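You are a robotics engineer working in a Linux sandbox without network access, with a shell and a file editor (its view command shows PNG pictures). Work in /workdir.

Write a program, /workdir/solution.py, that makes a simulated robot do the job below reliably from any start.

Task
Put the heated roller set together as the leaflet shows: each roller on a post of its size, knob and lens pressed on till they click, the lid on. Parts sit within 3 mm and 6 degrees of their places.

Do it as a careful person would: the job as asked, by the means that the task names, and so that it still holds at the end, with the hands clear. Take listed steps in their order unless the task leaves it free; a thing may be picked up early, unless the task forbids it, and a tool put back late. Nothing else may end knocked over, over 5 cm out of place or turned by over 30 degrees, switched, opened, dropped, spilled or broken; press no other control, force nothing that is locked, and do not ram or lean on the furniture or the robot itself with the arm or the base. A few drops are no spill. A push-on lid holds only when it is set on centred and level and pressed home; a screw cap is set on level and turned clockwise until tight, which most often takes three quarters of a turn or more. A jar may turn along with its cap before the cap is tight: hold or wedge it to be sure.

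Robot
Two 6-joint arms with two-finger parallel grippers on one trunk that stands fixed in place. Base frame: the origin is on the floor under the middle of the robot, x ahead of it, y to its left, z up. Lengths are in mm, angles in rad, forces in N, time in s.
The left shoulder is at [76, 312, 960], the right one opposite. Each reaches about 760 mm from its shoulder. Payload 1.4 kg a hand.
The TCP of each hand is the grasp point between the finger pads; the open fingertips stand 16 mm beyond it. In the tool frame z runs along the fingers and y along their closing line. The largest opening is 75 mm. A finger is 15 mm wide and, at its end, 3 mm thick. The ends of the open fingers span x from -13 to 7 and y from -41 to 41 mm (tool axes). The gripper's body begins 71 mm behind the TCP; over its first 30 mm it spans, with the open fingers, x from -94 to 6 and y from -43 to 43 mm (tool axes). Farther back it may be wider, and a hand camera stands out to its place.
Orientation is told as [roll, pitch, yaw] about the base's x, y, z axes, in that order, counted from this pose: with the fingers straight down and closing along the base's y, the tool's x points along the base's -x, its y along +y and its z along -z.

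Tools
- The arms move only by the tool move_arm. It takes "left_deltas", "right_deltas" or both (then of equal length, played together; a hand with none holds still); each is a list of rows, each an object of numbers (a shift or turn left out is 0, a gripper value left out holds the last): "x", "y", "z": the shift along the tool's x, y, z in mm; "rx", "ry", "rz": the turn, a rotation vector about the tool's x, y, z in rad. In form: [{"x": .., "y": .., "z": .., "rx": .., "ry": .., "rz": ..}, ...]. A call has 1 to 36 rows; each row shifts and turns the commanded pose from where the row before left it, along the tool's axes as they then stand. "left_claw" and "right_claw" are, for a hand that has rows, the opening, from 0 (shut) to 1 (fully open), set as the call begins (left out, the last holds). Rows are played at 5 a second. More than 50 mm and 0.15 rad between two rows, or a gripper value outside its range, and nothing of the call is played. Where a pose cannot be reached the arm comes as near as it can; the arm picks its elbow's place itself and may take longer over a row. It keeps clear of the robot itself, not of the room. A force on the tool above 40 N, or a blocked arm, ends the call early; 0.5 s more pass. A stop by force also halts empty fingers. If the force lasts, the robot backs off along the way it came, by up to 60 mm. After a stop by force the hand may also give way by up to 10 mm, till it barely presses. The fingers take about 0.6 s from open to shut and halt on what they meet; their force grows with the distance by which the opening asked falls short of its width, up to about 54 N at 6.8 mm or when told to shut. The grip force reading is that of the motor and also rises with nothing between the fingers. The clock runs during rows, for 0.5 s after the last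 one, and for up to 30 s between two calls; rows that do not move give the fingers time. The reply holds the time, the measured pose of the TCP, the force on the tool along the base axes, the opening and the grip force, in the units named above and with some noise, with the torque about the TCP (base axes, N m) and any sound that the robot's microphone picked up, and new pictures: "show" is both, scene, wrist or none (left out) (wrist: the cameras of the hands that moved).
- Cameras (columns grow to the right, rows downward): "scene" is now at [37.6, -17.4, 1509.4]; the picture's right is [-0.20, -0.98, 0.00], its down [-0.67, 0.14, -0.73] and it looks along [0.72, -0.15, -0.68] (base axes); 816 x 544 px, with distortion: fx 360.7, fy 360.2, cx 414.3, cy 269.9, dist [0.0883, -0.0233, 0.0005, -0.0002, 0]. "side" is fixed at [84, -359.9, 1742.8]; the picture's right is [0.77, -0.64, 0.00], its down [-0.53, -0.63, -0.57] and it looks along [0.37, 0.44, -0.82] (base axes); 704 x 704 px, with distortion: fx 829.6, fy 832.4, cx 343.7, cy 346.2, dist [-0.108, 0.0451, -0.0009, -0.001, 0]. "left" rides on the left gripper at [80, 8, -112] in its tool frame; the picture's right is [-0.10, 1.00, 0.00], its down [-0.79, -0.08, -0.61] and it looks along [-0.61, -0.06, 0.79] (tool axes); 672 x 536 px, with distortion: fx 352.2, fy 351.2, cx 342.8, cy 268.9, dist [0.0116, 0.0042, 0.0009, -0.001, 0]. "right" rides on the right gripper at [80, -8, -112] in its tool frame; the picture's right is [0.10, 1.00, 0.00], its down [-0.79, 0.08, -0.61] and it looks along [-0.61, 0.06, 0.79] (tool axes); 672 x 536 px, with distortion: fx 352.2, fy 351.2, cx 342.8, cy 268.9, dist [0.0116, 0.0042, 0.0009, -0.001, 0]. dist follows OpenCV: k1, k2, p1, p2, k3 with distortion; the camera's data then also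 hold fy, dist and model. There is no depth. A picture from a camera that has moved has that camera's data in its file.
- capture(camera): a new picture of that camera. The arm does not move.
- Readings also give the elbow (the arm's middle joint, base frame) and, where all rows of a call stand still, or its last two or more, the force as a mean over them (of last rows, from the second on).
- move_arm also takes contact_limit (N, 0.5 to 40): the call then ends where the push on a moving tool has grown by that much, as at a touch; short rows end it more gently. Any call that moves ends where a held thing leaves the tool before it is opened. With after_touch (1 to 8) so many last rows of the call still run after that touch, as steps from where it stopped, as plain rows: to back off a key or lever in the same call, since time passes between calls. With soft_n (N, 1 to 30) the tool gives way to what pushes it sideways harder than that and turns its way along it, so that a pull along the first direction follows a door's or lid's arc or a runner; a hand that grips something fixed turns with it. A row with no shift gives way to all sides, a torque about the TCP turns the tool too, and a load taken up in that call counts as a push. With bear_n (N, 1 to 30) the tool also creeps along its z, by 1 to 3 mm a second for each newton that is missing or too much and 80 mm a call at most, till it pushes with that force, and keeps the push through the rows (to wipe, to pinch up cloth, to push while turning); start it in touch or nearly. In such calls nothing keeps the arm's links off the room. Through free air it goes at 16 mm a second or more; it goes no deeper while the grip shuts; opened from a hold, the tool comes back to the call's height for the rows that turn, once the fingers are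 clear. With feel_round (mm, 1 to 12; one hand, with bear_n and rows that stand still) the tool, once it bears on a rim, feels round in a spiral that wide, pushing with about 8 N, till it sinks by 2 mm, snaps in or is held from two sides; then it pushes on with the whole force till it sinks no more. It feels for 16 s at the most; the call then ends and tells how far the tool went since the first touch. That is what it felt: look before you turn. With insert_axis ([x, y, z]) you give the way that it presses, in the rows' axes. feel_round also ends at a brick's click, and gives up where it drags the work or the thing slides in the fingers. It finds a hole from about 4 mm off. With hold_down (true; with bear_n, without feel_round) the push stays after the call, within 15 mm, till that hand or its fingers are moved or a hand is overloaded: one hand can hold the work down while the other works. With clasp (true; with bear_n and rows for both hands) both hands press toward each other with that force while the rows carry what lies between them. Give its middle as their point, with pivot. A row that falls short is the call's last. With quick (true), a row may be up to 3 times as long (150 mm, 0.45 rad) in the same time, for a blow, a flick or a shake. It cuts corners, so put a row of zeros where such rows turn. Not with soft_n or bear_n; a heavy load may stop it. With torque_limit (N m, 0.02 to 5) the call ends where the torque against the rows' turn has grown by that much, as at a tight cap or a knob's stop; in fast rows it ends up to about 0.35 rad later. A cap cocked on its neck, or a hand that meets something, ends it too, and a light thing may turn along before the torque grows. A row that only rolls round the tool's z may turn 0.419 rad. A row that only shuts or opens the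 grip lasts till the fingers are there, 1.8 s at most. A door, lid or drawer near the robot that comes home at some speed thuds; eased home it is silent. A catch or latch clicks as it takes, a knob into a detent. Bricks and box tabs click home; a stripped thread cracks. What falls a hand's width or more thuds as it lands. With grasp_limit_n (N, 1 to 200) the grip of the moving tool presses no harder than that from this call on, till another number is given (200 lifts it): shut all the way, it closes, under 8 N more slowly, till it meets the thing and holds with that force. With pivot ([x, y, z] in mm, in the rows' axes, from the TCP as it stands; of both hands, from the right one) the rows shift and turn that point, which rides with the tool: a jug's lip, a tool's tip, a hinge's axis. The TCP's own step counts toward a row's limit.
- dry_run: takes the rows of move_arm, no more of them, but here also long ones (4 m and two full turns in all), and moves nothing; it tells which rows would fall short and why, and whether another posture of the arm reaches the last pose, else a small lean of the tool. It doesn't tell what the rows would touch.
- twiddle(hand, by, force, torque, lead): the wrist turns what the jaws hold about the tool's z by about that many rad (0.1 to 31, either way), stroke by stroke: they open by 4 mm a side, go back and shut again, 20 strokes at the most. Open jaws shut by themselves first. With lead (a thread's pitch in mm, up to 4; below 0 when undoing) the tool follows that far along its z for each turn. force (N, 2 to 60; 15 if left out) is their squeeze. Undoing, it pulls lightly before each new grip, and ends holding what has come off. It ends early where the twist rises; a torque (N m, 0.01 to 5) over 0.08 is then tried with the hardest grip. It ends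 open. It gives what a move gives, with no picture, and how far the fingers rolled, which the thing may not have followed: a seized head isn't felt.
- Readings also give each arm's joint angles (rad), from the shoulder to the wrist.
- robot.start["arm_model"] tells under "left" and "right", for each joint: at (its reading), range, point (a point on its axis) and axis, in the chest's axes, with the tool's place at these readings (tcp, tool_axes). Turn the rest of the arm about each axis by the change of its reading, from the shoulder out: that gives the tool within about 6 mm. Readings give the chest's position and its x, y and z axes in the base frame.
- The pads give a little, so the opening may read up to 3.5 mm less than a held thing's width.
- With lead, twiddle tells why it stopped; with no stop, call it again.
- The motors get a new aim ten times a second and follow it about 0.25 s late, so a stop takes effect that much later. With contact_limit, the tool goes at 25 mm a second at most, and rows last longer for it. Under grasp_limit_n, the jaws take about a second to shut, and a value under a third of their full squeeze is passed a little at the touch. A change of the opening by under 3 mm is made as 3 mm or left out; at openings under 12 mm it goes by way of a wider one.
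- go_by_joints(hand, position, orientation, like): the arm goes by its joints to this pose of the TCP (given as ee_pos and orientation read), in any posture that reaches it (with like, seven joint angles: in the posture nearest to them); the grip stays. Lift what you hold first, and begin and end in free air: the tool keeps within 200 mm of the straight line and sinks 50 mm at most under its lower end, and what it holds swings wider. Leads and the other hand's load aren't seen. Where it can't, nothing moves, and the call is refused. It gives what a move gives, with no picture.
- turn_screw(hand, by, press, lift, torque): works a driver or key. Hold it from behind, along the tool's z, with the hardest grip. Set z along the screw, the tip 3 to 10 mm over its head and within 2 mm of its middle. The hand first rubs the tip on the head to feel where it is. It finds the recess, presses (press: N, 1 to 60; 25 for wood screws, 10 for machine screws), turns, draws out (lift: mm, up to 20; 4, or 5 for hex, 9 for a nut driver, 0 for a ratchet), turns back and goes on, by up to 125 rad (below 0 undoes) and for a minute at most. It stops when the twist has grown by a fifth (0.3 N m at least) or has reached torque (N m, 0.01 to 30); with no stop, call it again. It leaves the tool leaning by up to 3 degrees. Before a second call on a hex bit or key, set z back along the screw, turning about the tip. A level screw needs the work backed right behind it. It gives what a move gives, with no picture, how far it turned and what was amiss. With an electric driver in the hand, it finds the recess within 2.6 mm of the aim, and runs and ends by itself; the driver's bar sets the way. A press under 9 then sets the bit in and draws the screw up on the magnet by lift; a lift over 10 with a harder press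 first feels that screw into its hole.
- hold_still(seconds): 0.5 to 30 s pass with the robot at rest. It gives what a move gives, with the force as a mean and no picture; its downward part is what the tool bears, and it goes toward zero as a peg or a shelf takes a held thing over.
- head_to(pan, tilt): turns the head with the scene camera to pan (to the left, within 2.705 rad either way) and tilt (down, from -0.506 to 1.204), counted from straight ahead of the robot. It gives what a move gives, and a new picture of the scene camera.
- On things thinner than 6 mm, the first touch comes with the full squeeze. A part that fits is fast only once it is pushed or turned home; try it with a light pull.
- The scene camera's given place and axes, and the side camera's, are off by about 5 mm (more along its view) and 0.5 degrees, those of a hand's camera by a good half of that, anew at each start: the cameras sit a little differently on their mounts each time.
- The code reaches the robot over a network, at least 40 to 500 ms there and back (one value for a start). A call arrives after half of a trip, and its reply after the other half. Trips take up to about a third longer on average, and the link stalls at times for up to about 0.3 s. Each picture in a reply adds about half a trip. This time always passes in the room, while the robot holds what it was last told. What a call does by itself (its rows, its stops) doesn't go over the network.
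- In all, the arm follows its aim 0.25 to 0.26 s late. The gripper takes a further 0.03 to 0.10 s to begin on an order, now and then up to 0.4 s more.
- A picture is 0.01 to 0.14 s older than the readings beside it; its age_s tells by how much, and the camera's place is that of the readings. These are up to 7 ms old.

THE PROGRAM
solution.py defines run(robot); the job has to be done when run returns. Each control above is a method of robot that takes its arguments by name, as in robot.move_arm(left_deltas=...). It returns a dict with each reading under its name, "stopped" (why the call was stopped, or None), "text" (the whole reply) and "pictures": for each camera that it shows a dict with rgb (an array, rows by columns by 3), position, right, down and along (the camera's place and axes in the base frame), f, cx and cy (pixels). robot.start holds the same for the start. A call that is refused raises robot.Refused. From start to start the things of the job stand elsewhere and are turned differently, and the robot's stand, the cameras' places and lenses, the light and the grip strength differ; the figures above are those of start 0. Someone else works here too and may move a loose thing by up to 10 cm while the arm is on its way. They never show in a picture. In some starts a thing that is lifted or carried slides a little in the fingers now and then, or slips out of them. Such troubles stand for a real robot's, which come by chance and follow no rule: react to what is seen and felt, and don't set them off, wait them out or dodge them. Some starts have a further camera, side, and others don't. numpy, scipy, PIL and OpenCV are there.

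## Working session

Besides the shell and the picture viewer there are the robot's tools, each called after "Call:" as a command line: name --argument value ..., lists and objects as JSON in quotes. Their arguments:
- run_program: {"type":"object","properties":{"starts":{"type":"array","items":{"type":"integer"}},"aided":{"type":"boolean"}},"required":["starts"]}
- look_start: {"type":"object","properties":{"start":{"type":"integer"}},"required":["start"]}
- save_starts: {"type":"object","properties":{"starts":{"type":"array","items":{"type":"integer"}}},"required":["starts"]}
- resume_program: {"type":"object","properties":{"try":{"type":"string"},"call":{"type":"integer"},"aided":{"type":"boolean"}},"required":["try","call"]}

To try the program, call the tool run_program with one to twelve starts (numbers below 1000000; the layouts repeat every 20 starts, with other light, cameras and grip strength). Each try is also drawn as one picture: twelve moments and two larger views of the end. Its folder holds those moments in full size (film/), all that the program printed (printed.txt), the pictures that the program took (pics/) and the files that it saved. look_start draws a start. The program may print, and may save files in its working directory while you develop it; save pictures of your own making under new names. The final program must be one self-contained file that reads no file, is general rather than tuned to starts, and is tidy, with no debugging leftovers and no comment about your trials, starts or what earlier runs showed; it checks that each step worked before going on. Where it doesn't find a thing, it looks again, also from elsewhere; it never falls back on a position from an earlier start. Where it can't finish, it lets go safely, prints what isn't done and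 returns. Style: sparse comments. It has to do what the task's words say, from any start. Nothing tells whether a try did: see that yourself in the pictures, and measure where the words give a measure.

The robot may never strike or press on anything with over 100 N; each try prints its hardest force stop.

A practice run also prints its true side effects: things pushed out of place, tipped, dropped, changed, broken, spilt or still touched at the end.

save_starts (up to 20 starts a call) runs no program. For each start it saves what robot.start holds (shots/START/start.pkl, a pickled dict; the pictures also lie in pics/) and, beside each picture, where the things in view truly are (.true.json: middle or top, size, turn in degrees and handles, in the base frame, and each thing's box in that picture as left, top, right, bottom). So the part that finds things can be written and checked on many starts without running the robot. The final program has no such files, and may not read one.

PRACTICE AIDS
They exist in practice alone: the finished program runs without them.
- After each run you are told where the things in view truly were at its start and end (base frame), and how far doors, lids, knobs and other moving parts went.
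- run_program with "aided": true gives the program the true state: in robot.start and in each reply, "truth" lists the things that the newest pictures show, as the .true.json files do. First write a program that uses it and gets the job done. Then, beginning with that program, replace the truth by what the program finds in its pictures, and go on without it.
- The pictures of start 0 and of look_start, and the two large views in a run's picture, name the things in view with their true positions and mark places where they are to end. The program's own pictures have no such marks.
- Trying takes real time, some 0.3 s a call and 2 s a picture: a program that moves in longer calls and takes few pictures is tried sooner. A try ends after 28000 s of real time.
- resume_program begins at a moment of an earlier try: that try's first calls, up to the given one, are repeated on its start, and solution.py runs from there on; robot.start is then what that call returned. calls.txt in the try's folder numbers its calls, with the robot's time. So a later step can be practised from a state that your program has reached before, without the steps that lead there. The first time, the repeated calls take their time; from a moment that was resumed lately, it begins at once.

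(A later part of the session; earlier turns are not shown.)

```bash
cd /workdir; cat src/c_shapes.py src/d_view.py
```

```text
class Solid:
    """A convex piece of a thing. Its colour tells how its outline shows in a picture."""

    def __init__(self, corners, colour=None):
        self.corners, self.colour = np.array(corners, float), colour
        hull = ConvexHull(self.corners)
        self.planes = np.unique(hull.equations.round(4), axis=0)
        face, corner = np.nonzero(hull.neighbors > np.arange(len(hull.neighbors))[:, None])
        sides = hull.equations[np.c_[face, hull.neighbors[face, corner]]]
        ends = hull.simplices[face[:, None], (corner[:, None] + [1, 2]) % 3]
        sharp = (sides[:, 0, :3] * sides[:, 1, :3]).sum(1) < .9999
        self.sides, self.edges = sides[sharp], self.corners[ends[sharp]]
        self.middle = (self.corners.min(0) + self.corners.max(0)) / 2
        self.radius = np.linalg.norm(self.corners - self.middle, axis=1).max()

    def outline(self, eye, step):
        """Points on the outline as seen from the eye, their tangents and their ways out."""
        facing = self.sides[..., :3] @ eye + self.sides[..., 3] > 0
        rim = facing[:, 0] != facing[:, 1]
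        first, along = self.edges[rim, 0], self.edges[rim, 1] - self.edges[rim, 0]
        length = np.linalg.norm(along, axis=1)
        run = np.cumsum(length)
        marks = np.arange(step / 2, length.sum(), step)
        k = np.searchsorted(run, marks)
        points = first[k] + along[k] * (1 - (run[k] - marks) / length[k])[:, None]
        return points, unit(along[k]), unit(points - self.middle)

    def hides(self, points, eye, margin):
        ray = points - eye
        share = np.clip(ray @ (self.middle - eye) / (ray * ray).sum(1), 0, 1)
        near = np.linalg.norm(eye + share[:, None] * ray - self.middle, axis=1) < self.radius + 2
        start = self.planes[:, :3] @ eye + self.planes[:, 3] - margin[near, None]
        slope = ray[near] @ self.planes[:, :3].T + 1e-12
        meet = -start / slope
        enter = np.where(slope < 0, meet, 0).max(1, initial=0)
        leave = np.where(slope > 0, meet, 1).min(1, initial=1)
        near[near] = (leave > enter) & (enter > 0)
        return near

    def gap(self, points):
        return (points @ self.planes[:, :3].T + self.planes[:, 3]).max(1)

    def skin(self, step):
        """Points all over the surface."""
        axes = [np.linspace(a, b, int((b - a) / step) + 2) for a, b in zip(self.corners.min(0), self.corners.max(0))]
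        grid = np.stack(np.meshgrid(*axes), -1).reshape(-1, 3)
        gap = self.gap(grid)
        ridges = [np.linspace(a, b, int(norm(b - a) / step) + 2) for a, b in self.edges]
        return np.unique(np.vstack([grid[(gap < .1) & (gap > -step / 2)], *ridges]).round(1), axis=0)


def lathe(profile, colour=None, at=(0, 0, 0), sides=32):
    angles = np.arange(sides) * 2 * np.pi / sides
    return Solid([vec(r * np.cos(a), r * np.sin(a), z) + at for r, z in profile for a in angles], colour)


def drum(radius, low, high, colour=None, at=(0, 0, 0)):
    return lathe([(radius, low), (radius, high)], colour, at)


def block(xs, ys, zs, colour=None, bevel=0., sunk=False):
    """A box with rounded edges; if sunk, those of its foot are sharp."""
    inner = [(a + bevel, b - bevel) for a, b in (sorted(xs), sorted(ys), (zs[0] - sunk * bevel, zs[1]))]
    ways = unit(vec(*itertools.product((0, 1), repeat=3))[1:]) * bevel
    corners = [vec(inner[0][i], inner[1][j], inner[2][k]) + way * (2 * vec(i, j, k) - 1)
               for i, j, k in itertools.product((0, 1), repeat=3) for way in ways]
    return Solid(np.maximum(corners, (-np.inf, -np.inf, zs[0])), colour)


# The set's measures. A thing's origin is the middle of its foot; the heater's x points away from its panel.
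DECK, POST, RIM = 35.7, 49.8, 7.
SIZES = {  # colour; radius of flange, body, cap mark, post and ring mark; the posts' y
    'large': ('purple', 19.05, 18.15, 11.3, 11., 16.9, 68.),
    'medium': ('pink', 15.55, 14.7, 9.2, 8., 13.4, 18.),
    'small': ('teal', 12.5, 11.65, 7.3, 5.1, 10.3, -26.)}
POST_ROWS = (46., -14.)
SOCKET, SHAFT, CUP_RING, LID_SEAT = vec(-65, 75, DECK), vec(-65, -60, DECK), vec(16, -70, DECK), vec(16, 0, DECK)


def heater_shape():
    solids = [block((-84, 84), (-110, 110), (0, DECK), None, 5), drum(10.4, 0, 5.8, 'black', SOCKET),
              lathe([(2.9, 0), (2.9, 7.3), (1.9, 9.8)], 'any', SHAFT), drum(22.9, 0, 8.7, None, CUP_RING),
              drum(23.2, 8.9, 9, 'bright', CUP_RING), drum(20.7, 8.9, 9, 'hollow', CUP_RING)]
    for colour, _, _, _, post, mark, y in SIZES.values():
        for x in POST_ROWS:
            solids += [drum(mark, 0, .1, colour, (x, y, DECK)),
                       lathe([(post, 0), (post, POST - 4.1), (post - 3, POST)], 'any', (x, y, DECK))]
    for way in (-1, 1):
        for xs, ys in ((way * vec(59.9, 62.2), (-105.2, 105.2)), (vec(-62.2, 62.2), way * vec(102.9, 105.2))):
            solids += [block(LID_SEAT[0] + xs, ys, DECK + vec(0, RIM - .1)),
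                       block(LID_SEAT[0] + xs, ys, DECK + vec(RIM - .1, RIM), 'bright')]
    return solids


def roller_shape(size):
    colour, flange, body, mark = SIZES[size][:4]
    return [drum(body, 4.2, 57.6, colour), drum(mark, 62.7, 62.8, colour), drum(flange, 0, 4.2, 'white'),
            lathe([(flange, 57.6), (flange, 61), (flange - 1.7, 62.7)], 'white')]


def cup_shape():
    return [lathe([(17.2, 0), (19, 2.6), (19, 45)], 'yellow'), drum(12, 45, 53)]


def knob_shape():
    return [lathe([(12.7, 0), (12.7, 16.1), (10.9, 17.9)], 'violet')]


def lens_shape():
    return [lathe([(6.8, 0), (6.8, 13.4), (6, 16.2), (4.1, 18.3), (1.5, 19.4)], 'red')]


def lid_shape():
    return [block((-56.6, 56.6), (-99.7, 99.7), (0, 71.8), 'tint', 3.5, True),
            block((-7.9, 7.9), (-34.6, 34.6), (71.8, 89.5), 'dark', 2.5)]


def finger_shape(side):
    """In tool axes, from the inner face."""
    cuts = [[(x, side * y, z) for x in (7, far) for y in (0, thick)]
            for z, far, thick in ((16, -4, 2.8), (-15.5, -32, 8.2), (-53, -62, 24.5))]
    return [Solid(cuts[0] + cuts[1], 'dark'), Solid(cuts[1] + cuts[2]), block((-70, 8), (0, side * 32), (-80, -53))]


def palm_shape():
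    return [block((-94, 8), (-45, 45), (-101, -56)), block((-94, 15), (-45, 45), (-200, -101))]


def camera_shape(x, y, z):
    return [block((x - 12, x + 24), (y - 15, y + 15), (z - 26, z + 10), None, 12),
            block((15, x), (y - 7, y + 7), (z - 18, z))]


HUES = {  # hue, half its width, and the saturations between which it comes to count
    'purple': (260, 28, .2, .3), 'pink': (338, 17, .2, .3), 'teal': (177, 16, .3, .42), 'yellow': (43, 9, .52, .64),
    'red': (2, 16, .55, .7), 'violet': (262, 55, .07, .13)}
LIGHTER = {'dark': -1, 'hollow': -1, 'bright': 1}
TELLING, FAINT = [*HUES, 'tint', 'dark', 'black'], ['any', 'bright', 'hollow']


def member(rgb, colour):
    """How much each white-balanced pixel is of this colour, from 0 to 1."""
    hsv = cv2.cvtColor(np.ascontiguousarray(rgb, np.float32).reshape(1, -1, 3), cv2.COLOR_RGB2HSV)
    hue, sat, value = hsv[0].T.reshape(3, *rgb.shape[:-1])
    if colour == 'tint':
        return ramp(rgb @ np.float32([.35, -1, .65]) / (rgb.mean(-1) + .03), -.2, .2)
    if colour == 'dark':
        return ramp(np.log(value + .02), -.4, -1.5)
    if colour == 'white':
        return ramp(sat, .27, .15) * ramp(value, .3, .45)
    if colour == 'black':
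        return ramp(value, .42, .3) * ramp(sat, .3, .2)
    middle, width, pale, full = HUES[colour]
    off = abs((hue - middle + 180) % 360 - 180)
    return ramp(off, width * 1.25, width * .75) * ramp(sat, pale, full) * ramp(value, .06, .12)


def camera_pose(picture):
    U, _, V = np.linalg.svd(np.array([picture['right'], picture['down'], picture['along']], float).T)
    return pose(picture['position'], U @ V)


class View:
    """A picture, with the frame of the camera that took it."""

    def __init__(self, picture, camera):
        self.camera = camera
        self.focal = vec(picture['f'], picture.get('fy', picture['f']))
        self.centre = vec(picture['cx'], picture['cy'])
        self.dist = vec(*picture.get('dist', [0] * 5))
        rgb = picture['rgb']
        self.size = vec(*rgb.shape[1::-1])
        small = cv2.resize(rgb, None, fx=.25, fy=.25, interpolation=cv2.INTER_AREA).reshape(-1, 3) + np.float32(1)
        low, high = small.min(1), small.max(1)
        grey = (low > .62 * high) & (high < 250)
        white = np.median(small[grey & (low >= np.percentile(low[grey], 88))], 0)
        camera.casts.append(white / white[1])
        white = np.median(camera.casts, 0) * max(white[1], 150)
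        self.image = cv2.GaussianBlur((rgb / white).astype(np.float32), (0, 0), .7)
        self.maps = {}

    def project(self, points):
        local = place(inv(self.camera.pose), points)
        x, y = np.moveaxis(local[..., :2] / np.maximum(local[..., 2:], 1), -1, 0)
        r = np.minimum(x * x + y * y, 2)
        k1, k2, p1, p2, k3 = self.dist
        gain = 1 + r * (k1 + r * (k2 + r * k3))
        bent = [x * gain + 2 * p1 * x * y + p2 * (r + 2 * x * x), y * gain + 2 * p2 * x * y + p1 * (r + 2 * y * y)]
        return np.stack(bent, -1) * self.focal + self.centre

    def rays(self, pixels):
        flat = ((pixels - self.centre) / self.focal).reshape(-1, 1, 2)
        flat = cv2.undistortPoints(flat, np.eye(3), self.dist)[:, 0]
        return np.c_[flat, np.ones(len(flat))] @ self.camera.pose[:3, :3].T

    def shows(self, pixels, border=5):
        return ((pixels > border) & (pixels < self.size - border - 1)).all(-1)

    def share(self, colour):
        if colour not in self.maps:
            self.maps[colour] = member(self.image, colour).astype(np.float32)
        return self.maps[colour]

    def blobs(self, colour, least=6):
        """The rays to the patches of a colour, the largest first."""
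        mask = cv2.morphologyEx(np.uint8(self.share(colour) > .5), cv2.MORPH_OPEN, np.ones((2, 2)))
        _, _, stats, middles = cv2.connectedComponentsWithStats(mask)
        order = [k for k in 1 + np.argsort(-stats[1:, 4]) if stats[k, 4] >= least][:12]
        return self.rays(middles[order] - .5) if order else np.zeros((0, 3))

    def sample(self, image, pixels):
        return cv2.remap(image, pixels.astype(np.float32), None, cv2.INTER_LINEAR)

    def likeness(self, edges, moves, depth):
        """For each move of the edges: how far their colours then lie inside them and not outside."""
        points = np.einsum('mij,nj->mni', moves[:, :3, :3], edges.points) + moves[:, None, :3, 3]
        pixels = self.project(points)
        across = edges.normals * np.maximum(depth * edges.scale, 1.3)[:, None]
        total = np.zeros(len(moves))
        for colour in set(edges.colours):
            these, share = edges.colours == colour, self.share(colour)
            inside = self.sample(share, pixels[:, these] - across[these])
            outside = self.sample(share, pixels[:, these] + across[these])
            total += np.maximum(inside - outside, 0).sum(1)
        return total

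    def seek(self, edges, reach):
        """Searches across each edge for the step that its colour makes; gives its offset and its weight."""
        steps = np.arange(-np.ceil(reach.max()) - 3, np.ceil(reach.max()) + 3.1, .5)
        pixels = edges.pixels[:, None] + steps[:, None] * edges.normals[:, None]
        aside = 1.2 * edges.normals[:, None, ::-1] * [1, -1]
        line = sum(self.sample(self.image, pixels + k * aside) for k in (-1, 0, 1)) / 3
        slope = np.linalg.norm(line[:, 2:] - line[:, :-2], axis=2)
        inside, outside, steps = line[:, 1:-9], line[:, 9:-1], steps[5:-5]
        deeper = self.sample(self.image, pixels[:, 5:-5] - (np.maximum(1.3 * edges.scale, 2)[:, None] * edges.normals)[:, None])
        before, here, after = slope[:, 3:-5], slope[:, 4:-4], slope[:, 5:-3]
        light_in, light_out = inside.mean(2), outside.mean(2)
        contrast = here / (light_in + light_out + .15)
        score = (here >= before) * (here > after) * (contrast > .015) * contrast / (contrast + .05)
        score *= self.shows(pixels[:, 5:-5], 3) * (abs(steps) <= reach[:, None])
        lighter = (light_in - light_out) / (light_in + light_out + .01)
        for colour in set(edges.colours) - {'any'}:
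            these = edges.colours == colour
            if colour in LIGHTER:
                fits = ramp(LIGHTER[colour] * lighter[these], .01, .08)
            else:
                own = np.maximum(member(inside[these], colour), .7 * member(deeper[these], colour))
                fits = ramp(own - member(outside[these], colour), .05, .5)
            if colour == 'violet':  # in shade it is all but black
                fits = np.maximum(fits, ramp(-lighter[these], .05, .2) * ramp(light_in[these], .35, .25))
            score[these] *= fits
        best = (score * np.exp(-1.4 * (steps / reach[:, None]) ** 2)).argmax(1)
        at = np.arange(len(best)), best
        bend = np.minimum(before[at] - 2 * here[at] + after[at], -1e-6)
        return steps[best] + np.clip(.25 * (before[at] - after[at]) / bend, -.5, .5), score[at]


class Edges:
    """The points of some things' outlines that a view should show."""

    def __init__(self, view, things, others=(), spacing=4.):
        eye = view.camera.pose[:3, 3]
        poses = {thing: thing.pose for thing in (*things, *others)}
        rows, solids = [np.zeros((0, 11))], []
        for k, thing in enumerate(things):
            T = poses[thing]
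            local = place(inv(T), eye)
            for solid in thing.solids:
                if solid.colour:
                    step = spacing * norm(solid.middle - local) / view.focal[0]
                    points, along, out = solid.outline(local, min(step, solid.radius / 3))
                    rows.append(np.c_[place(T, points), along @ T[:3, :3].T, out @ T[:3, :3].T,
                                      np.tile([k, len(solids)], (len(points), 1))])
                    solids.append(solid)
        rows = np.vstack(rows)
        colours = np.array([solid.colour for solid in solids], 'U6')
        self.whole = np.isin(colours[rows[:, 10].astype(int)], TELLING).sum()
        depth = place(inv(view.camera.pose), rows[:, :3])[:, 2]
        rows = rows[(depth > 25) & view.shows(view.project(rows[:, :3]))]
        for thing, T in poses.items():
            local, points = place(inv(T), eye), place(inv(T), rows[:, :3])
            own = rows[:, 9] == (things.index(thing) if thing in things else -1)
            margin, hidden = np.where(own, -.3, 1.), np.zeros(len(rows), bool)
            for solid in thing.solids:
                hidden |= solid.hides(points, local, margin)
            rows = rows[~hidden]
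        self.points, self.owner = rows[:, :3], rows[:, 9].astype(int)
        self.colours = colours[rows[:, 10].astype(int)]
        self.pixels = view.project(self.points)
        self.scale = view.focal[0] / np.linalg.norm(self.points - eye, axis=1)
        normals = unit(view.project(self.points + .1 * rows[:, 3:6]) - self.pixels)[:, ::-1] * [1, -1]
        out = view.project(self.points + .1 * rows[:, 6:9]) - self.pixels
        self.normals = normals * np.sign((out * normals).sum(1))[:, None]

    def telling(self):
        these = np.isin(self.colours, TELLING)
        for name in ('points', 'owner', 'colours', 'pixels', 'scale', 'normals'):
            setattr(self, name, getattr(self, name)[these])
        return self
```

```bash
cd /workdir; cat src/e_world.py src/f_bench.py
```

```text
class Frame:
    """A pose T on a parent frame, or on a base that the robot reports; with solids it is a thing."""

    def __init__(self, world, parent=None, T=np.eye(4), doubt=0., solids=(), name=''):
        self.parent, self.T, self.solids, self.name = parent, T, solids, name
        self.base = np.eye(4)
        self.known = True
        self.casts = []
        self.slot = slice(len(world.cov), len(world.cov) + 6)
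        world.frames.append(self)
        world.cov = np.pad(world.cov, (0, 6))
        world.loosen(self, doubt)

    @property
    def pose(self):
        return (self.parent.pose if self.parent else self.base) @ self.T

    @property
    def at(self):
        return self.pose[:3, 3]


def spread(shift, angle):
    """Standard deviations for a frame; each may be one number or three, and angles are in degrees."""
    return np.r_[np.ones(3) * shift, np.ones(3) * angle * DEG]


class World:
    """Keeps all frames in one Kalman filter and fits them to the outlines in pictures."""

    def __init__(self):
        self.frames, self.cov = [], np.zeros((0, 0))
        self.seen = {}

    def things(self):
        return [frame for frame in self.frames if frame.solids and frame.known]

    def loosen(self, frame, doubt):
        self.cov[frame.slot, frame.slot] += np.eye(6) * np.square(doubt)

    def put(self, frame, parent, T, doubt):
        frame.parent, frame.T, frame.known = parent, T, True
        self.cov[frame.slot] = self.cov[:, frame.slot] = 0
        self.loosen(frame, doubt)

    def relative(self, frame, other):
        """How the filter's state moves a frame against another, in the first one's axes."""
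        A = np.zeros((6, len(self.cov)))
        back = inv(frame.pose)
        for link, sign in ((frame, 1), (other, -1)):
            while link:
                A[:, link.slot] += sign * adjoint(back @ link.pose)
                link = link.parent
        return A

    def doubt(self, frame, other):
        A = self.relative(frame, other)
        return np.sqrt(np.maximum(np.diag(A @ self.cov @ A.T), 0))

    def attach(self, frame, parent):
        F = np.eye(len(self.cov))
        F[frame.slot] = self.relative(frame, parent)
        self.cov = F @ self.cov @ F.T
        frame.parent, frame.T = parent, inv(parent.pose if parent else np.eye(4)) @ frame.pose

    def tell(self, frame, parent, T, doubt):
        """Takes in that a frame lies about at T on another."""
        error = inv(parent.pose @ T) @ frame.pose
        A = self.relative(frame, parent)
        gain = self.cov @ A.T @ np.linalg.inv(A @ self.cov @ A.T + np.diag(np.square(doubt)))
        self.step([each.T for each in self.frames], -gain @ numbers(error))
        self.cov = self.cov - gain @ A @ self.cov

    def follow(self, frame, source, A):
        """Moves a frame by A times the six numbers of another."""
        change = A @ numbers(source.T)
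        frame.T = frame.T @ pose(change[:3], turn(change[3:]))
        self.cov[frame.slot] += A @ self.cov[source.slot]
        self.cov[:, frame.slot] += self.cov[:, source.slot] @ A.T

    def step(self, poses, change):
        for frame, T in zip(self.frames, poses):
            frame.T = T @ pose(change[frame.slot][:3], turn(change[frame.slot][3:]))

    def save(self):
        return [(frame.parent, frame.T, frame.known) for frame in self.frames], self.cov.copy()

    def restore(self, saved):
        for frame, state in zip(self.frames, saved[0]):
            frame.parent, frame.T, frame.known = state
        self.cov = saved[1].copy()

    def gradients(self, view, edges, things):
        """How far each edge moves across itself, in pixels, when its thing moves in its own axes."""
        camera = view.camera.pose
        local = place(inv(camera), edges.points)
        across = edges.normals * view.focal / local[:, 2:]
        pull = np.c_[across, -(across * local[:, :2]).sum(1) / local[:, 2]] @ camera[:3, :3].T
        T = np.array([thing.pose for thing in things])[edges.owner]
        return np.hstack([np.einsum('ni,nij->nj', v, T[:, :3, :3])
                          for v in (pull, np.cross(edges.points - T[:, :3, 3], pull))])

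    def fit(self, view, skip=()):
        """Draws the frames towards the picture, first by colour from afar and then by all edges."""
        things = [thing for thing in self.things() if thing not in skip]
        poses, change = [frame.T for frame in self.frames], np.zeros(len(self.cov))
        floor = np.diag(spread(.25, .2) ** 2)
        cov = self.cov
        for limit in (22, 13, 8, 5, 3, 2):
            edges = Edges(view, things, skip, 7 if limit > 3 else 4)
            if not len(edges.points):
                break
            links = [self.relative(thing, view.camera) for thing in things]
            J = self.gradients(view, edges, things)
            prior = np.array([A @ self.cov @ A.T for A in links])[edges.owner]
            reach = np.minimum(2 + 3.5 * np.sqrt(np.einsum('ni,nij,nj->n', J, prior, J)), limit)
            if limit > 5 and reach.max() < limit * .7:
                continue
            offset, score = view.seek(edges, reach)
            score *= (score > .1) * (~np.isin(edges.colours, FAINT) | (reach < 5.5))
            A = np.vstack([links[k] for k in np.unique(edges.owner)])
            first = change
            for _ in range(4):
                H, pull = np.zeros((len(A), len(A))), np.zeros(len(A))
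                for n, k in enumerate(np.unique(edges.owner)):
                    these, rows = edges.owner == k, slice(6 * n, 6 * n + 6)
                    miss = offset[these] - J[these] @ (links[k] @ (change - first))
                    weight = score[these] / (1 + (4 * miss / reach[these]) ** 2) / (reach[these] / 3) ** 2
                    own = J[these].T @ (J[these] * weight[:, None])
                    cap = np.linalg.inv(np.eye(6) + own @ floor)
                    H[rows, rows], pull[rows] = cap @ own, cap @ (J[these].T @ (weight * miss))
                gain = self.cov @ A.T @ np.linalg.inv(np.eye(len(A)) + H @ A @ self.cov @ A.T)
                change = gain @ (pull + H @ A @ change)
            self.step(poses, change)
            cov = self.cov - gain @ H @ A @ self.cov
        self.cov = (cov + cov.T) / 2
        self.seen = self.match(view, things, skip)

    def match(self, view, things, others):
        """For each thing: how many of its telling edges are in view, and the share that is found in place."""
        edges = Edges(view, things, others).telling()
        if not len(edges.points):
            return {}
        offset, score = view.seek(edges, np.full(len(edges.points), 2.5))
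        found = (score > .1) & (abs(offset) < np.maximum(1.2, .5 * edges.scale))
        return {things[k]: ((edges.owner == k).sum(), found[edges.owner == k].mean()) for k in np.unique(edges.owner)}

    def tally(self, things):
        """How many edges of these things the last picture should show, and the share of them that it did."""
        count, share = np.reshape([self.seen.get(thing, (0, 0)) for thing in things], (-1, 2)).T
        return count.sum(), count @ share / max(count.sum(), 1)

    def missing(self):
        return [thing for thing, (count, share) in self.seen.items() if count >= 14 and share < .3]


class Hand(Arm):
    """An arm with the frames of its tool, camera and fingers as they truly lie. The wrist's frame holds
    what the six joints' offsets and the mount make of the reading, the tool's the rest of the error."""
    REST = spread(2.5, .5)

    def __init__(self, robot, side, world):
        self.world = world
        self.offsets, self.effect = Frame(world, doubt=vec(.8, 1, 1.2, 2, 2, 3) * DEG), 0
        self.wrist = Frame(world, doubt=spread(4, 1))
        self.tool = Frame(world, self.wrist, doubt=self.REST)
        self.fingers = [Frame(world, self.tool, solids=finger_shape(way)) for way in (-1, 1)]
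        super().__init__(robot, side)
        mount = inv(self.reading) @ camera_pose(robot.start['pictures'][side])
        self.camera = Frame(world, self.tool, mount, spread(2.5, .3))
        self.pieces = [*self.fingers, Frame(world, self.tool, solids=palm_shape())]
        shapes = [piece.solids for piece in self.pieces]
        self.skins = [np.vstack([solid.skin(step) for solid, step in zip(solids, steps)]) for solids, steps in zip(
            [*shapes[:2], shapes[2] + camera_shape(*mount[:3, 3])], [(5, 10, 16), (5, 10, 16), (16, 25, 10, 14)])]
        self.looked, self.load = self.reading, None
        self.outward = np.sign(self.pivots[1][1])
        self.home = pose(self.pivots[1] * (1, 1, 0) + (210, 50 * self.outward, 1010), tool_axes(10 * DEG, 0))

    def read(self, reply):
        super().read(reply)
        self.wrist.base = self.reading
        for finger, way in zip(self.fingers, (-1, 1)):
            finger.T = pose((0, way * self.opening / 2, 0))

    def play(self, *arguments, **options):
        reply = super().play(*arguments, **options)
        if self.load and not self.grips(self.load):
            part, self.load = self.load, None
            self.world.attach(part, None)
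            part.known = False
            raise Trouble(f'the {part.name} has slipped out')
        return reply

    def grips(self, part):
        return part.width - 5.5 < self.opening < part.width + 3

    def points(self, opening):
        return np.vstack([skin + (0, way * opening / 2, 0) for skin, way in zip(self.skins, (-1, 1, 0))])

    def aim(self, T):
        """The reading at which the tool truly lies at T."""
        return T @ inv(self.tool.pose) @ self.reading

    def drift(self):
        """Carries the tool's error over to a new posture. On the way its load may have slid down."""
        far, angle = apart(self.reading, self.looked)
        way, world = far + 200 * angle, self.world
        effect = np.kron(np.eye(2), self.reading[:3, :3].T) @ self.forward(self.q)[1]
        world.follow(self.wrist, self.offsets, effect - self.effect)
        kept = np.exp(-(way / 300) ** 2)
        world.follow(self.tool, self.tool, (kept - 1) * np.eye(6))
        world.loosen(self.tool, self.REST * np.sqrt(1 - kept ** 2) + spread(.3, .07) * min(way + .1, 16) ** .5)
        if self.load:
            world.loosen(self.load, spread(UP * min(far / 40, 3), 0))
        self.looked, self.effect = self.reading, effect


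class Part(Frame):
    """grip: the height on the part, and how far along the pads it lies. stops: the heights over its seat at
    which it is lined up, to within play; the last lies 5 mm over the edge that it has to pass."""

    def __init__(self, world, name, solids, seat, width, grip, stops, play, clicks=False):
        super().__init__(world, solids=solids, name=name)
        self.seat, self.width, self.grip, self.stops, self.play = seat, width, grip, stops, play
        self.clicks = clicks
        self.known = self.offered = self.done = False
        corners = np.vstack([solid.corners for solid in solids])
        self.height, self.half = corners[:, 2].max(), abs(corners[:, :2]).max(0)
        self.round = abs(self.half[0] - self.half[1]) < 1
        self.wide = min(width + 22, 75)
        self.on_side = pose((-self.height / 2, 0, self.half[0]), turn((0, np.pi / 2, 0)))
        self.skin = np.vstack([solid.skin(max(6, solid.radius / 8)) for solid in solids])

    def spins(self, T):
        """Whether at T it is the same from all sides."""
        return self.round and not lies(T)


def grid(span, step):
    line = np.arange(-(span // step), span // step + 1) * step
    return np.stack(np.meshgrid(line, line, [0.]), -1).reshape(-1, 3)


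class Bench:
    """What stands where, as the cameras tell it."""

    def __init__(self, robot):
        self.robot = robot
        world = self.world = World()
        self.hands = self.left, self.right = [Hand(robot, side, world) for side in ('left', 'right')]
        self.table = Frame(world)
        self.heater = Frame(world, solids=heater_shape(), name='heater')
        self.heater.known = False
        self.parts = [Part(world, size + ' roller', roller_shape(size), vec(x, SIZES[size][6], DECK),
                           2 * SIZES[size][1], (54, 2), [POST + 5], 2) for size in SIZES for x in POST_ROWS]
        self.parts += [Part(world, 'pin cup', cup_shape(), CUP_RING, 38, (38, 6), [14], 1.4),
                       Part(world, 'lens', lens_shape(), SOCKET, 13.5, (13, 12), [11], .9, True),
                       Part(world, 'knob', knob_shape(), SHAFT, 25.5, (12, 10), [15], 1, True),
                       Part(world, 'lid', lid_shape(), LID_SEAT, 69, (84, 10), [72, RIM + 7], 1.3)]
        self.failures = []
        self.random = np.random.default_rng(0)

    def seat(self, part):
        return self.heater.pose @ pose(part.seat)

    def unseen(self, view):
        return [piece for hand in self.hands if hand.camera is not view.camera for piece in hand.pieces]

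    def take_in(self, view):
        """Fits all to a picture. If it fits poorly, the camera or the heater may lie farther off than thought."""
        world, skip = self.world, self.unseen(view)
        start = world.save()
        world.fit(view, skip)
        found = lambda: np.prod(world.tally(world.things()))
        for change, group, least, poor, good in ((self.turn_camera, self.obstacles(), 14, .7, .45),
                                                 (self.jolt_camera, self.obstacles(), 70, .3, .6),
                                                 (self.move_heater, self.assembly(), 70, .3, .6)):
            count, share = world.tally(group)
            if count >= least and share < poor:
                first, before, seen = world.save(), found(), world.seen
                world.restore(start)
                change(view)
                changed = world.save()
                world.fit(view, skip)
                if found() > before + 7 + .06 * count and world.tally(group)[1] > good:
                    print('     took', change.__name__, round(before), round(found()))  #dev
                    start = changed
                else:
                    world.restore(first)
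                    world.seen = seen
        gone, seen = world.missing(), world.seen
        if gone:
            world.restore(start)
            world.fit(view, skip + gone)
            world.seen = {**seen, **world.seen}

    def scatter(self, view, things, T, doubt):
        """The move, in the axes T, that lays the things' colours best on the picture."""
        edges = Edges(view, things, [thing for thing in self.world.things() if thing not in things], 9).telling()
        best = np.eye(4)
        for scale, depth in ((2.5, 5), (.6, 3), (.2, 2)) * (len(edges.points) > 5):
            steps = self.random.uniform(-scale, scale, (1200, 6)) * doubt
            moves = np.tile(np.eye(4), (len(steps), 1, 1))
            moves[1:, :3, 3], moves[1:, :3, :3] = steps[1:, :3], Rotation.from_rotvec(steps[1:, 3:]).as_matrix()
            best = best @ moves[view.likeness(edges, T @ best @ moves @ inv(T), depth).argmax()]
        return best

    def turn_camera(self, view):
        tool, world, cov = view.camera.parent, self.world, self.world.cov
        move = self.scatter(view, self.obstacles(), tool.pose, world.doubt(tool, self.heater) + spread(1.5, .5))
        world.tell(tool, self.heater, inv(self.heater.pose) @ tool.pose @ inv(move), spread(.1, .01))
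        world.cov = cov

    def jolt_camera(self, view):
        self.world.loosen(view.camera.parent, spread(7, 1.5))
        self.turn_camera(view)

    def move_heater(self, view):
        self.heater.T = self.heater.T @ self.scatter(view, self.assembly(), self.heater.pose, spread((40, 40, 0), UP * 4))
        self.world.loosen(self.heater, spread((5, 5, 0), UP * 3))

    def obstacles(self, but=None):
        return [thing for thing in self.world.things() if thing.parent in (self.table, self.heater) and thing is not but]

    def assembly(self):
        return [thing for thing in self.obstacles() if self.heater in (thing, thing.parent)]

    def find_heater(self, view):
        """Two of its ring marks give a guess at its place and height; the fit tells which guess holds."""
        world, eye = self.world, view.camera.at
        rings = [(size[0], vec(x, size[6], DECK), size[5] - 3) for size in SIZES.values() for x in POST_ROWS]
        rays = {colour: [ray / -ray[2] for ray in view.blobs(colour) if ray[2] < -.1] for colour, _, _ in rings}
        guesses = []
        for (one, a, _), (other, b, _) in itertools.combinations(rings, 2):
            for ra, rb in itertools.product(rays[one], rays[other]):
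                drop = norm(b - a) / (norm(rb - ra) + 1e-9)
                if one != other and 90 < drop < 600:
                    T = upright((0, 0, 0), np.arctan2(*(rb - ra)[1::-1]) - np.arctan2(*(b - a)[1::-1]))
                    guesses.append(shifted(T, eye + drop * ra - place(T, a)))
        if not guesses:
            return False
        guesses, score = np.array(guesses), 0
        around = np.array([turn(UP * k * np.pi / 4)[0] for k in range(8)])
        for colour, middle, radius in rings:
            for kind, r, weight in ((colour, radius, 1), ('white', radius + 10, .25)):
                points = np.einsum('mij,nj->mni', guesses[:, :3, :3], middle + r * around) + guesses[:, None, :3, 3]
                share = view.sample(cv2.GaussianBlur(view.share(kind), (0, 0), 2), view.project(points))
                score = score + weight * np.sqrt(share.mean(1))
        saved, best = world.save(), (.55, None)
        for T in guesses[np.argsort(-score)[:6]]:
            world.put(self.table, None, T, spread(40, UP * 10))
            world.put(self.heater, self.table, np.eye(4), 0)
            world.fit(view, self.unseen(view))
            count, share = world.seen.get(self.heater, (0, 0))
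            if count > 40 and share > best[0]:
                best = share, world.save()
            world.restore(saved)
            if best[0] > .8:
                break
        world.restore(best[1] or saved)
        return self.heater.known

    def guesses(self, part, view, stance, yaws):
        """Places on the table or the heater where a part's colour fits in this stance, the best first."""
        eye, others, found = view.camera.at, self.obstacles(part), []
        depth, middle = max(2.5, part.half[0] / 10), place(stance, UP * part.height / 2)[2]
        rays = view.blobs(part.solids[0].colour) if part.round else view.blobs('violet', 200)
        for ray, (ground, level) in itertools.product(rays, ((self.table, 0), (self.heater, DECK))):
            foot = eye + ray * (ground.at[2] + level + middle - eye[2]) / ray[2] - UP * middle
            if ray[2] > -.1 or not self.within_reach(foot):
                continue
            shifts = grid(1.4 * middle + 6, depth * 1.2)
            if level:
                shifts = shifts[self.gap(foot + shifts - UP * 6, [self.heater]) < 0]
            shifts = shifts[self.gap(foot + shifts + UP * (8 + part.half[0] * bool(level)), others) > part.half[0] - 4]
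            moves = np.tile(np.eye(4), (len(shifts), 1, 1))
            moves[:, :3, 3] = shifts
            for yaw in yaws if len(moves) else ():
                part.parent, part.T = None, upright(foot, yaw * DEG) @ stance
                edges = Edges(view, [part], spacing=5 if part.round else 10).telling()
                if len(edges.points) > 5:
                    score = view.likeness(edges, moves, depth) / max(len(edges.points), .7 * edges.whole)
                    found.append((score.max(), ground, inv(ground.pose) @ shifted(part.T, shifts[score.argmax()])))
        return [guess[1:] for guess in sorted(found, key=lambda guess: -guess[0]) if guess[0] > .2]

    def tries(self, part, view, fallen):
        """Where to try a part, and with what doubt: in its seat, standing elsewhere, and lying either way round."""
        if part.offered:
            yield self.heater, pose(part.seat), spread(1, 1.5)
        for ground, T in self.guesses(part, view, np.eye(4), [0] if part.round else np.arange(-90, 90, 7.5))[:4]:
            yield ground, T, spread((5, 5, .5), 0 if part.round else UP * 6)
        if fallen and part.round:
            for ground, T in self.guesses(part, view, part.on_side, range(0, 360, 15))[:3]:
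                for flip in (np.eye(4), pose(UP * part.height, np.diag([1, -1, -1]))):
                    yield ground, T @ flip, spread((.5, 4, 4), (8, 0, 0))

    def find(self, part, view, fallen=False):
        """Looks for a part. Edges that it takes from its twin don't count, and if it lies, an end has to show."""
        world, best = self.world, (.6, None, self.world.seen)
        saved, others = world.save(), [thing for thing in world.things() if thing is not part]
        twins = [thing for thing in others if thing.name == part.name]
        twins_found = lambda *more: sum(np.prod(seen) for seen in world.match(view, twins, [*others, *more]).values())
        before = twins_found()
        for ground, T, doubt in self.tries(part, view, fallen):
            world.put(part, ground, T, doubt)
            world.fit(view, others)
            count, share = world.tally([part])
            share = (count * share + twins_found(part) - before) / max(count, .4 * Edges(view, [part]).whole + 1)
            sideways = lies(T) and abs(unit(view.camera.at - part.at) @ part.pose[:3, 2]) < .3
            print('      try', part.name, part.at, lies(T) and round(heading(part.pose) / DEG), count, round(share, 2)) if fallen else 0  #dev
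            if count >= 10 and share > best[0] and not sideways:
                best = share, world.save(), {**best[2], **world.seen}
            world.restore(saved)
            if best[0] > .8 and not lies(T):
                break
        world.restore(best[1] or saved)
        world.seen = best[2]
        return best[1] is not None

    def within_reach(self, point):
        return min(norm(point - hand.pivots[1]) for hand in self.hands) < 790

    def gap(self, points, things):
        """About how far each point is from the nearest of the things."""
        gaps = np.full(len(points), 60.)
        for thing in things:
            local = place(inv(thing.pose), points)
            for solid in thing.solids:
                near = np.linalg.norm(local - solid.middle, axis=1) < solid.radius + 60
                gaps[near] = np.minimum(gaps[near], solid.gap(local[near]))
        return gaps
```

```bash
cd /workdir; cat src/g_moves.py
```

```text
class Mover(Bench):
    """Looking, and moving a hand without touching anything. Poses here are the true ones."""

    def look(self, hand):
        reply = hand.play([], 1, show='wrist')
        for each in self.hands:
            each.read(reply)
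            each.drift()
        view = View(reply['pictures'][hand.side], hand.camera)
        if self.heater.known:
            self.take_in(view)
            self.notice(view)
            dev_look(self, hand, view, reply)  #dev
        return view

    def notice(self, view):
        """Finds anew what has been moved on the table, if the rest of the picture fits."""
        gone = [part for part in self.world.missing() if part in self.parts and part.parent is self.table]
        count, share = self.world.tally([thing for thing in self.obstacles() if thing not in gone])
        for part in gone if count > 40 and share > .6 else ():
            before = part.at  #dev
            self.find(part, view)
            print('     notice', part.name, part.at - before)  #dev

    def sees(self, thing, least=.35):
        count, share = self.world.tally([thing])
        return count * share >= 8 and share >= least

    def gaps(self, hand, T, opening, but=None):
        """The room between the hand at T and the table, and each thing on it."""
        points = place(T, hand.points(opening))
        return vec(points[:, 2].min() - self.table.at[2] + 3, *[self.gap(points, [thing]).min() for thing in self.obstacles(but)])

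    def hidden(self, hand, T, part, foot):
        """How far other parts reach into the sight of a part at foot, for the hand at T."""
        line = np.linspace(place(T, hand.camera.T[:3, 3]), foot + UP * 10, 25)
        others = [thing for thing in self.obstacles(part) if thing is not self.heater]
        return max(part.half[0] - self.gap(line, others).min(), 0) * part.round

    def safe_height(self, hand, goal):
        """How high the tool has to pass on its way to the goal."""
        points = hand.points(hand.opening)
        if hand.load:
            points = np.vstack([points, place(hand.load.T, hand.load.skin)])
        first, height = hand.tool.pose, -np.inf
        boxes = [place(thing.pose, solid.corners) for thing in self.obstacles() for solid in thing.solids]
        boxes = [(box.min(0) - 15, box.max(0) + 15) for box in boxes]
        for share in np.linspace(0, 1, int(apart(first, goal)[0] / 25) + 3):
            T = between(first, goal, share)
            cloud = place(T, points)
            for low, high in boxes:
                over = ((cloud[:, :2] > low[:2]) & (cloud[:, :2] < high[:2])).all(1)
                if over.any():
                    height = max(height, T[2, 3] + high[2] + 3 - cloud[over, 2].min())
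        return height

    def travel(self, hand, goal, **options):
        """Up, across and down; by way of the hand's home if it has to turn far."""
        if goal is not hand.home and apart(hand.tool.pose, goal)[1] > 85 * DEG:
            self.travel(hand, hand.home)
        height = self.safe_height(hand, goal)
        ways = [shifted(T, UP * (height - T[2, 3])) for T in (hand.tool.pose, goal) if T[2, 3] < height - 1]
        hand.move(*[hand.aim(T) for T in (*ways, goal)], **options)

    def rise(self, hand, height):
        hand.move(shifted(hand.reading, UP * height), step=10)

    def other(self, hand):
        return self.hands[hand is self.left]

    def park(self, hand):
        if apart(hand.tool.pose, hand.home)[0] > 60:
            self.travel(hand, hand.home)

    def vantage(self, hand, point, distance, slope, aside, clear=4 * DEG):
        """The tool's pose from which its camera sees the point so far clear of the fingers; None if out of reach."""
        azimuth = hand.bearing(point) + aside
        R = tool_axes(max(58 * DEG + clear - slope, 0), azimuth)
        for far in distance + np.arange(0, 130, 20):
            eye = point - far * vec(np.cos(slope) * np.cos(azimuth), np.cos(slope) * np.sin(azimuth), -np.sin(slope))
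            T = pose(eye - R @ hand.camera.T[:3, 3], R)
            if hand.bend(hand.aim(T)) > .8 and self.gaps(hand, T, 75).min() > 25 and T[2, 3] > self.table.at[2] + 125:
                return T

    def lookouts(self, part=None, foot=None):
        """Hands and poses to look from: first those with the best sight of a part's place, then all over the bench."""
        if part and self.within_reach(foot):
            views = [(hand, self.vantage(hand, foot + UP * 25, 270, slope * DEG, aside * DEG))
                     for slope, aside in ((45, 0), (45, 25), (45, -25), (35, 0), (35, 40), (35, -40))
                     for hand in sorted(self.hands, key=lambda hand: norm(hand.pivots[1] - foot))]
            yield from sorted((view for view in views if view[1] is not None), key=lambda view: self.hidden(*view, part, foot))[:4]
        for x, y, lean, azimuth in ((370, 130, 24, -12), (270, 130, 0, -12), (350, 400, 24, 20), (450, 130, 35, -25)):
            for hand in self.hands:
                yield hand, pose((x, y * hand.outward, 1010), tool_axes(lean * DEG, azimuth * DEG * hand.outward))

    def visit(self, hand, T):
        self.park(self.other(hand))
        self.travel(hand, T, **hand.claw(75))
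        return self.look(hand)

    def close_in(self, hand, frame, goal, within, twist=None):
        """Brings a frame that rides with the hand to its goal, going by the readings."""
        for _ in range(5):
            miss, angle = goal() - frame.at, twist and twist()
            miss[2] *= abs(miss[2]) > 1.5 * within + .5
            if max(norm(miss), 90 * abs(angle or 0)) < within:
                break
            if norm(miss) > 6:
                hand.move(upright(frame.at + miss, angle or 0) @ pose(-frame.at) @ hand.reading, step=8)
            else:
                hand.nudge(frame.at, miss, angle)

    def align(self, hand, eye, frame, goal, within, twist=None):
        """Looks and corrects till a frame that rides with the hand stands over its goal."""
        for left in range(5, -1, -1):
            miss = goal() - frame.at
            print('    align', -miss, twist and round(twist() / DEG, 1))  #dev
            if max(norm(miss[:2]), 90 * abs(twist()) if twist else 0) < within * (1 if left > 2 else 1.7):
                return
            if left:
                self.close_in(hand, frame, goal, within * .8, twist)
                self.look(eye)
        raise Trouble(f'the {hand.side} hand could not be lined up')


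# How a hand may lean against a part's axis. With the first ones the part can stand, with the others only lie.
LEANS = np.r_[16:61:4, 75, 90, 105, 120, 132, -48, -60, -75, -90, -105, -120] * DEG
STANDING = abs(LEANS - 38 * DEG) < 25 * DEG


class Planner(Mover):
    """Chooses the hand for a part and how it leans. A part keeps its lean in the hand from start to end."""

    def tilt(self, T, lean):
        return lean - np.sign(lean) * np.pi / 2 * lies(T)

    def hold(self, part, T, lean, azimuth):
        """The tool's pose with the pads round the part at T."""
        R = tool_axes(self.tilt(T, lean), azimuth if part.spins(T) else azimuth + half_turn(heading(T) - azimuth))
        depth = max(part.grip[1], (19 - part.half[0]) * lies(T))
        return pose(place(T, UP * part.grip[0]) - R[:, 2] * depth, R)

    def asides(self, part, T, lean, straight):
        """How far aside from the straight way a hand may come to the part at T."""
        if lies(T):
            return [2 * half_turn((heading(T) + np.pi * (lean < 0) - straight) / 2)] * int(abs(lean) > 45 * DEG)
        if lean not in LEANS[STANDING]:
            return []
        return vec(0, 10, -10, 20, -20, 30, -30, 45, -45, 60, -60) * DEG if part.round else [half_turn(heading(T) - straight)]

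    def holds(self, hand, part, T, opening):
        """For each lean: what the best hold on the part at T costs, and its azimuth."""
        straight = hand.bearing(T[:3, 3])
        table = np.full((len(LEANS), 2), np.inf)
        for row, lean in zip(table, LEANS):
            for aside in self.asides(part, T, lean, straight):
                goal = self.hold(part, T, lean, straight + aside)
                if abs(aside) >= row[0]:
                    break
                bend = min(hand.bend(hand.aim(shifted(goal, UP * z))) for z in (0, max(part.stops[0], 50)))
                if not bend:
                    if aside == 0:
                        break
                    continue
                gaps = self.gaps(hand, goal, opening, part)
                cost = abs(aside) + 3 * max(.95 - bend, 0) + .04 * (np.maximum(8 - gaps, 0) ** 2).sum()
                cost += .1 * self.hidden(hand, shifted(goal, UP * part.stops[0]), part, T[:3, 3])
                if gaps.min() > 0 and cost < row[0]:
                    row[:] = cost, straight + aside
        table[:, 0] += 2 * (self.tilt(T, LEANS) - 24 * DEG) ** 2
        for failed, lean in self.failures:
            table[:, 0] += .6 * (failed is hand) * (abs(LEANS - lean) < 6 * DEG)
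        return table

    def leg(self, here, there):
        """The cost, the lean and the two azimuths of the best way from one place to another."""
        k = (here[:, 0] + there[:, 0]).argmin()
        return here[k, 0] + there[k, 0], LEANS[k], here[k, 1], there[k, 1]

    def spots(self, part, *hands):
        """Free places on the table, between those where things have stood; the handiest first."""
        hull = ConvexHull(self.footprints)
        points = grid(400, 15) + (*self.footprints.mean(0), self.table.at[2])
        points = points[(points[:, :2] @ hull.equations[:, :2].T + hull.equations[:, 2]).max(1) < -12]
        foot = part.skin[part.skin[:, 2] < 3] + UP * 10
        for point in sorted(points, key=lambda point: sum(norm(point - hand.pivots[1]) ** 2 for hand in hands)):
            T = upright(point, np.mean([hand.bearing(point) for hand in (hands[0], *hands)]))
            if self.gap(place(T, foot), self.obstacles(part)).min() > (35 if part.round else 15):
                yield T

    def crosswise(self, part, spot):
        return [spot @ pose(R=turn(UP * aside * DEG)) @ part.on_side for aside in (-105, -90, 90, 105)]

    def turn_round(self, part, here):
        """Ways to lay a fallen part crosswise before a hand, which can then raise it."""
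        for hand in self.hands:
            for spot in itertools.islice(self.spots(part, hand), 0, 9, 4):
                for T in self.crosswise(part, spot) if here[hand][:, 0].min() < np.inf else ():
                    there = self.holds(hand, part, T, part.wide)
                    cost, *way = self.leg(here[hand], there)
                    yield cost + there[STANDING, 0].min(), *way, hand, T

    def plan(self, part):
        """The hand, its lean, its azimuths, and the spot if the part has to be passed on by way of the table."""
        seat = self.seat(part)
        here = {hand: self.holds(hand, part, part.pose, part.wide) for hand in self.hands}
        there = {hand: self.holds(hand, part, seat, min(part.width + 7, 75)) for hand in self.hands}
        best = min(((*self.leg(here[hand], there[hand]), hand, None) for hand in self.hands), key=lambda way: way[0])
        taker = min(self.hands, key=lambda hand: there[hand][:, 0].min())
        giver, extra = min(self.hands, key=lambda hand: here[hand][STANDING, 0].min()), 2.5
        if best[0] > there[taker][:, 0].min() + here[giver][STANDING, 0].min() + extra:
            for spot in itertools.islice(self.spots(part, taker, giver), 0, 18, 3):
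                first = self.leg(here[giver], self.holds(giver, part, spot, part.wide))
                cost = first[0] + self.leg(self.holds(taker, part, spot, part.wide), there[taker])[0] + extra
                if cost < best[0]:
                    best = cost, *first[1:], giver, spot
        if best[0] == np.inf and lies(part.pose):
            best = min((best, *self.turn_round(part, here)), key=lambda way: way[0])
        if best[0] == np.inf:
            raise Trouble(f'no hand can take the {part.name} to its place')
        print('plan', part.name, best[4].side, round(best[0], 1), vec(*best[1:4]) / DEG, best[5] is not None and (best[5][:3, 3], round(heading(best[5]) / DEG)))  #dev
        return best[1:]
```

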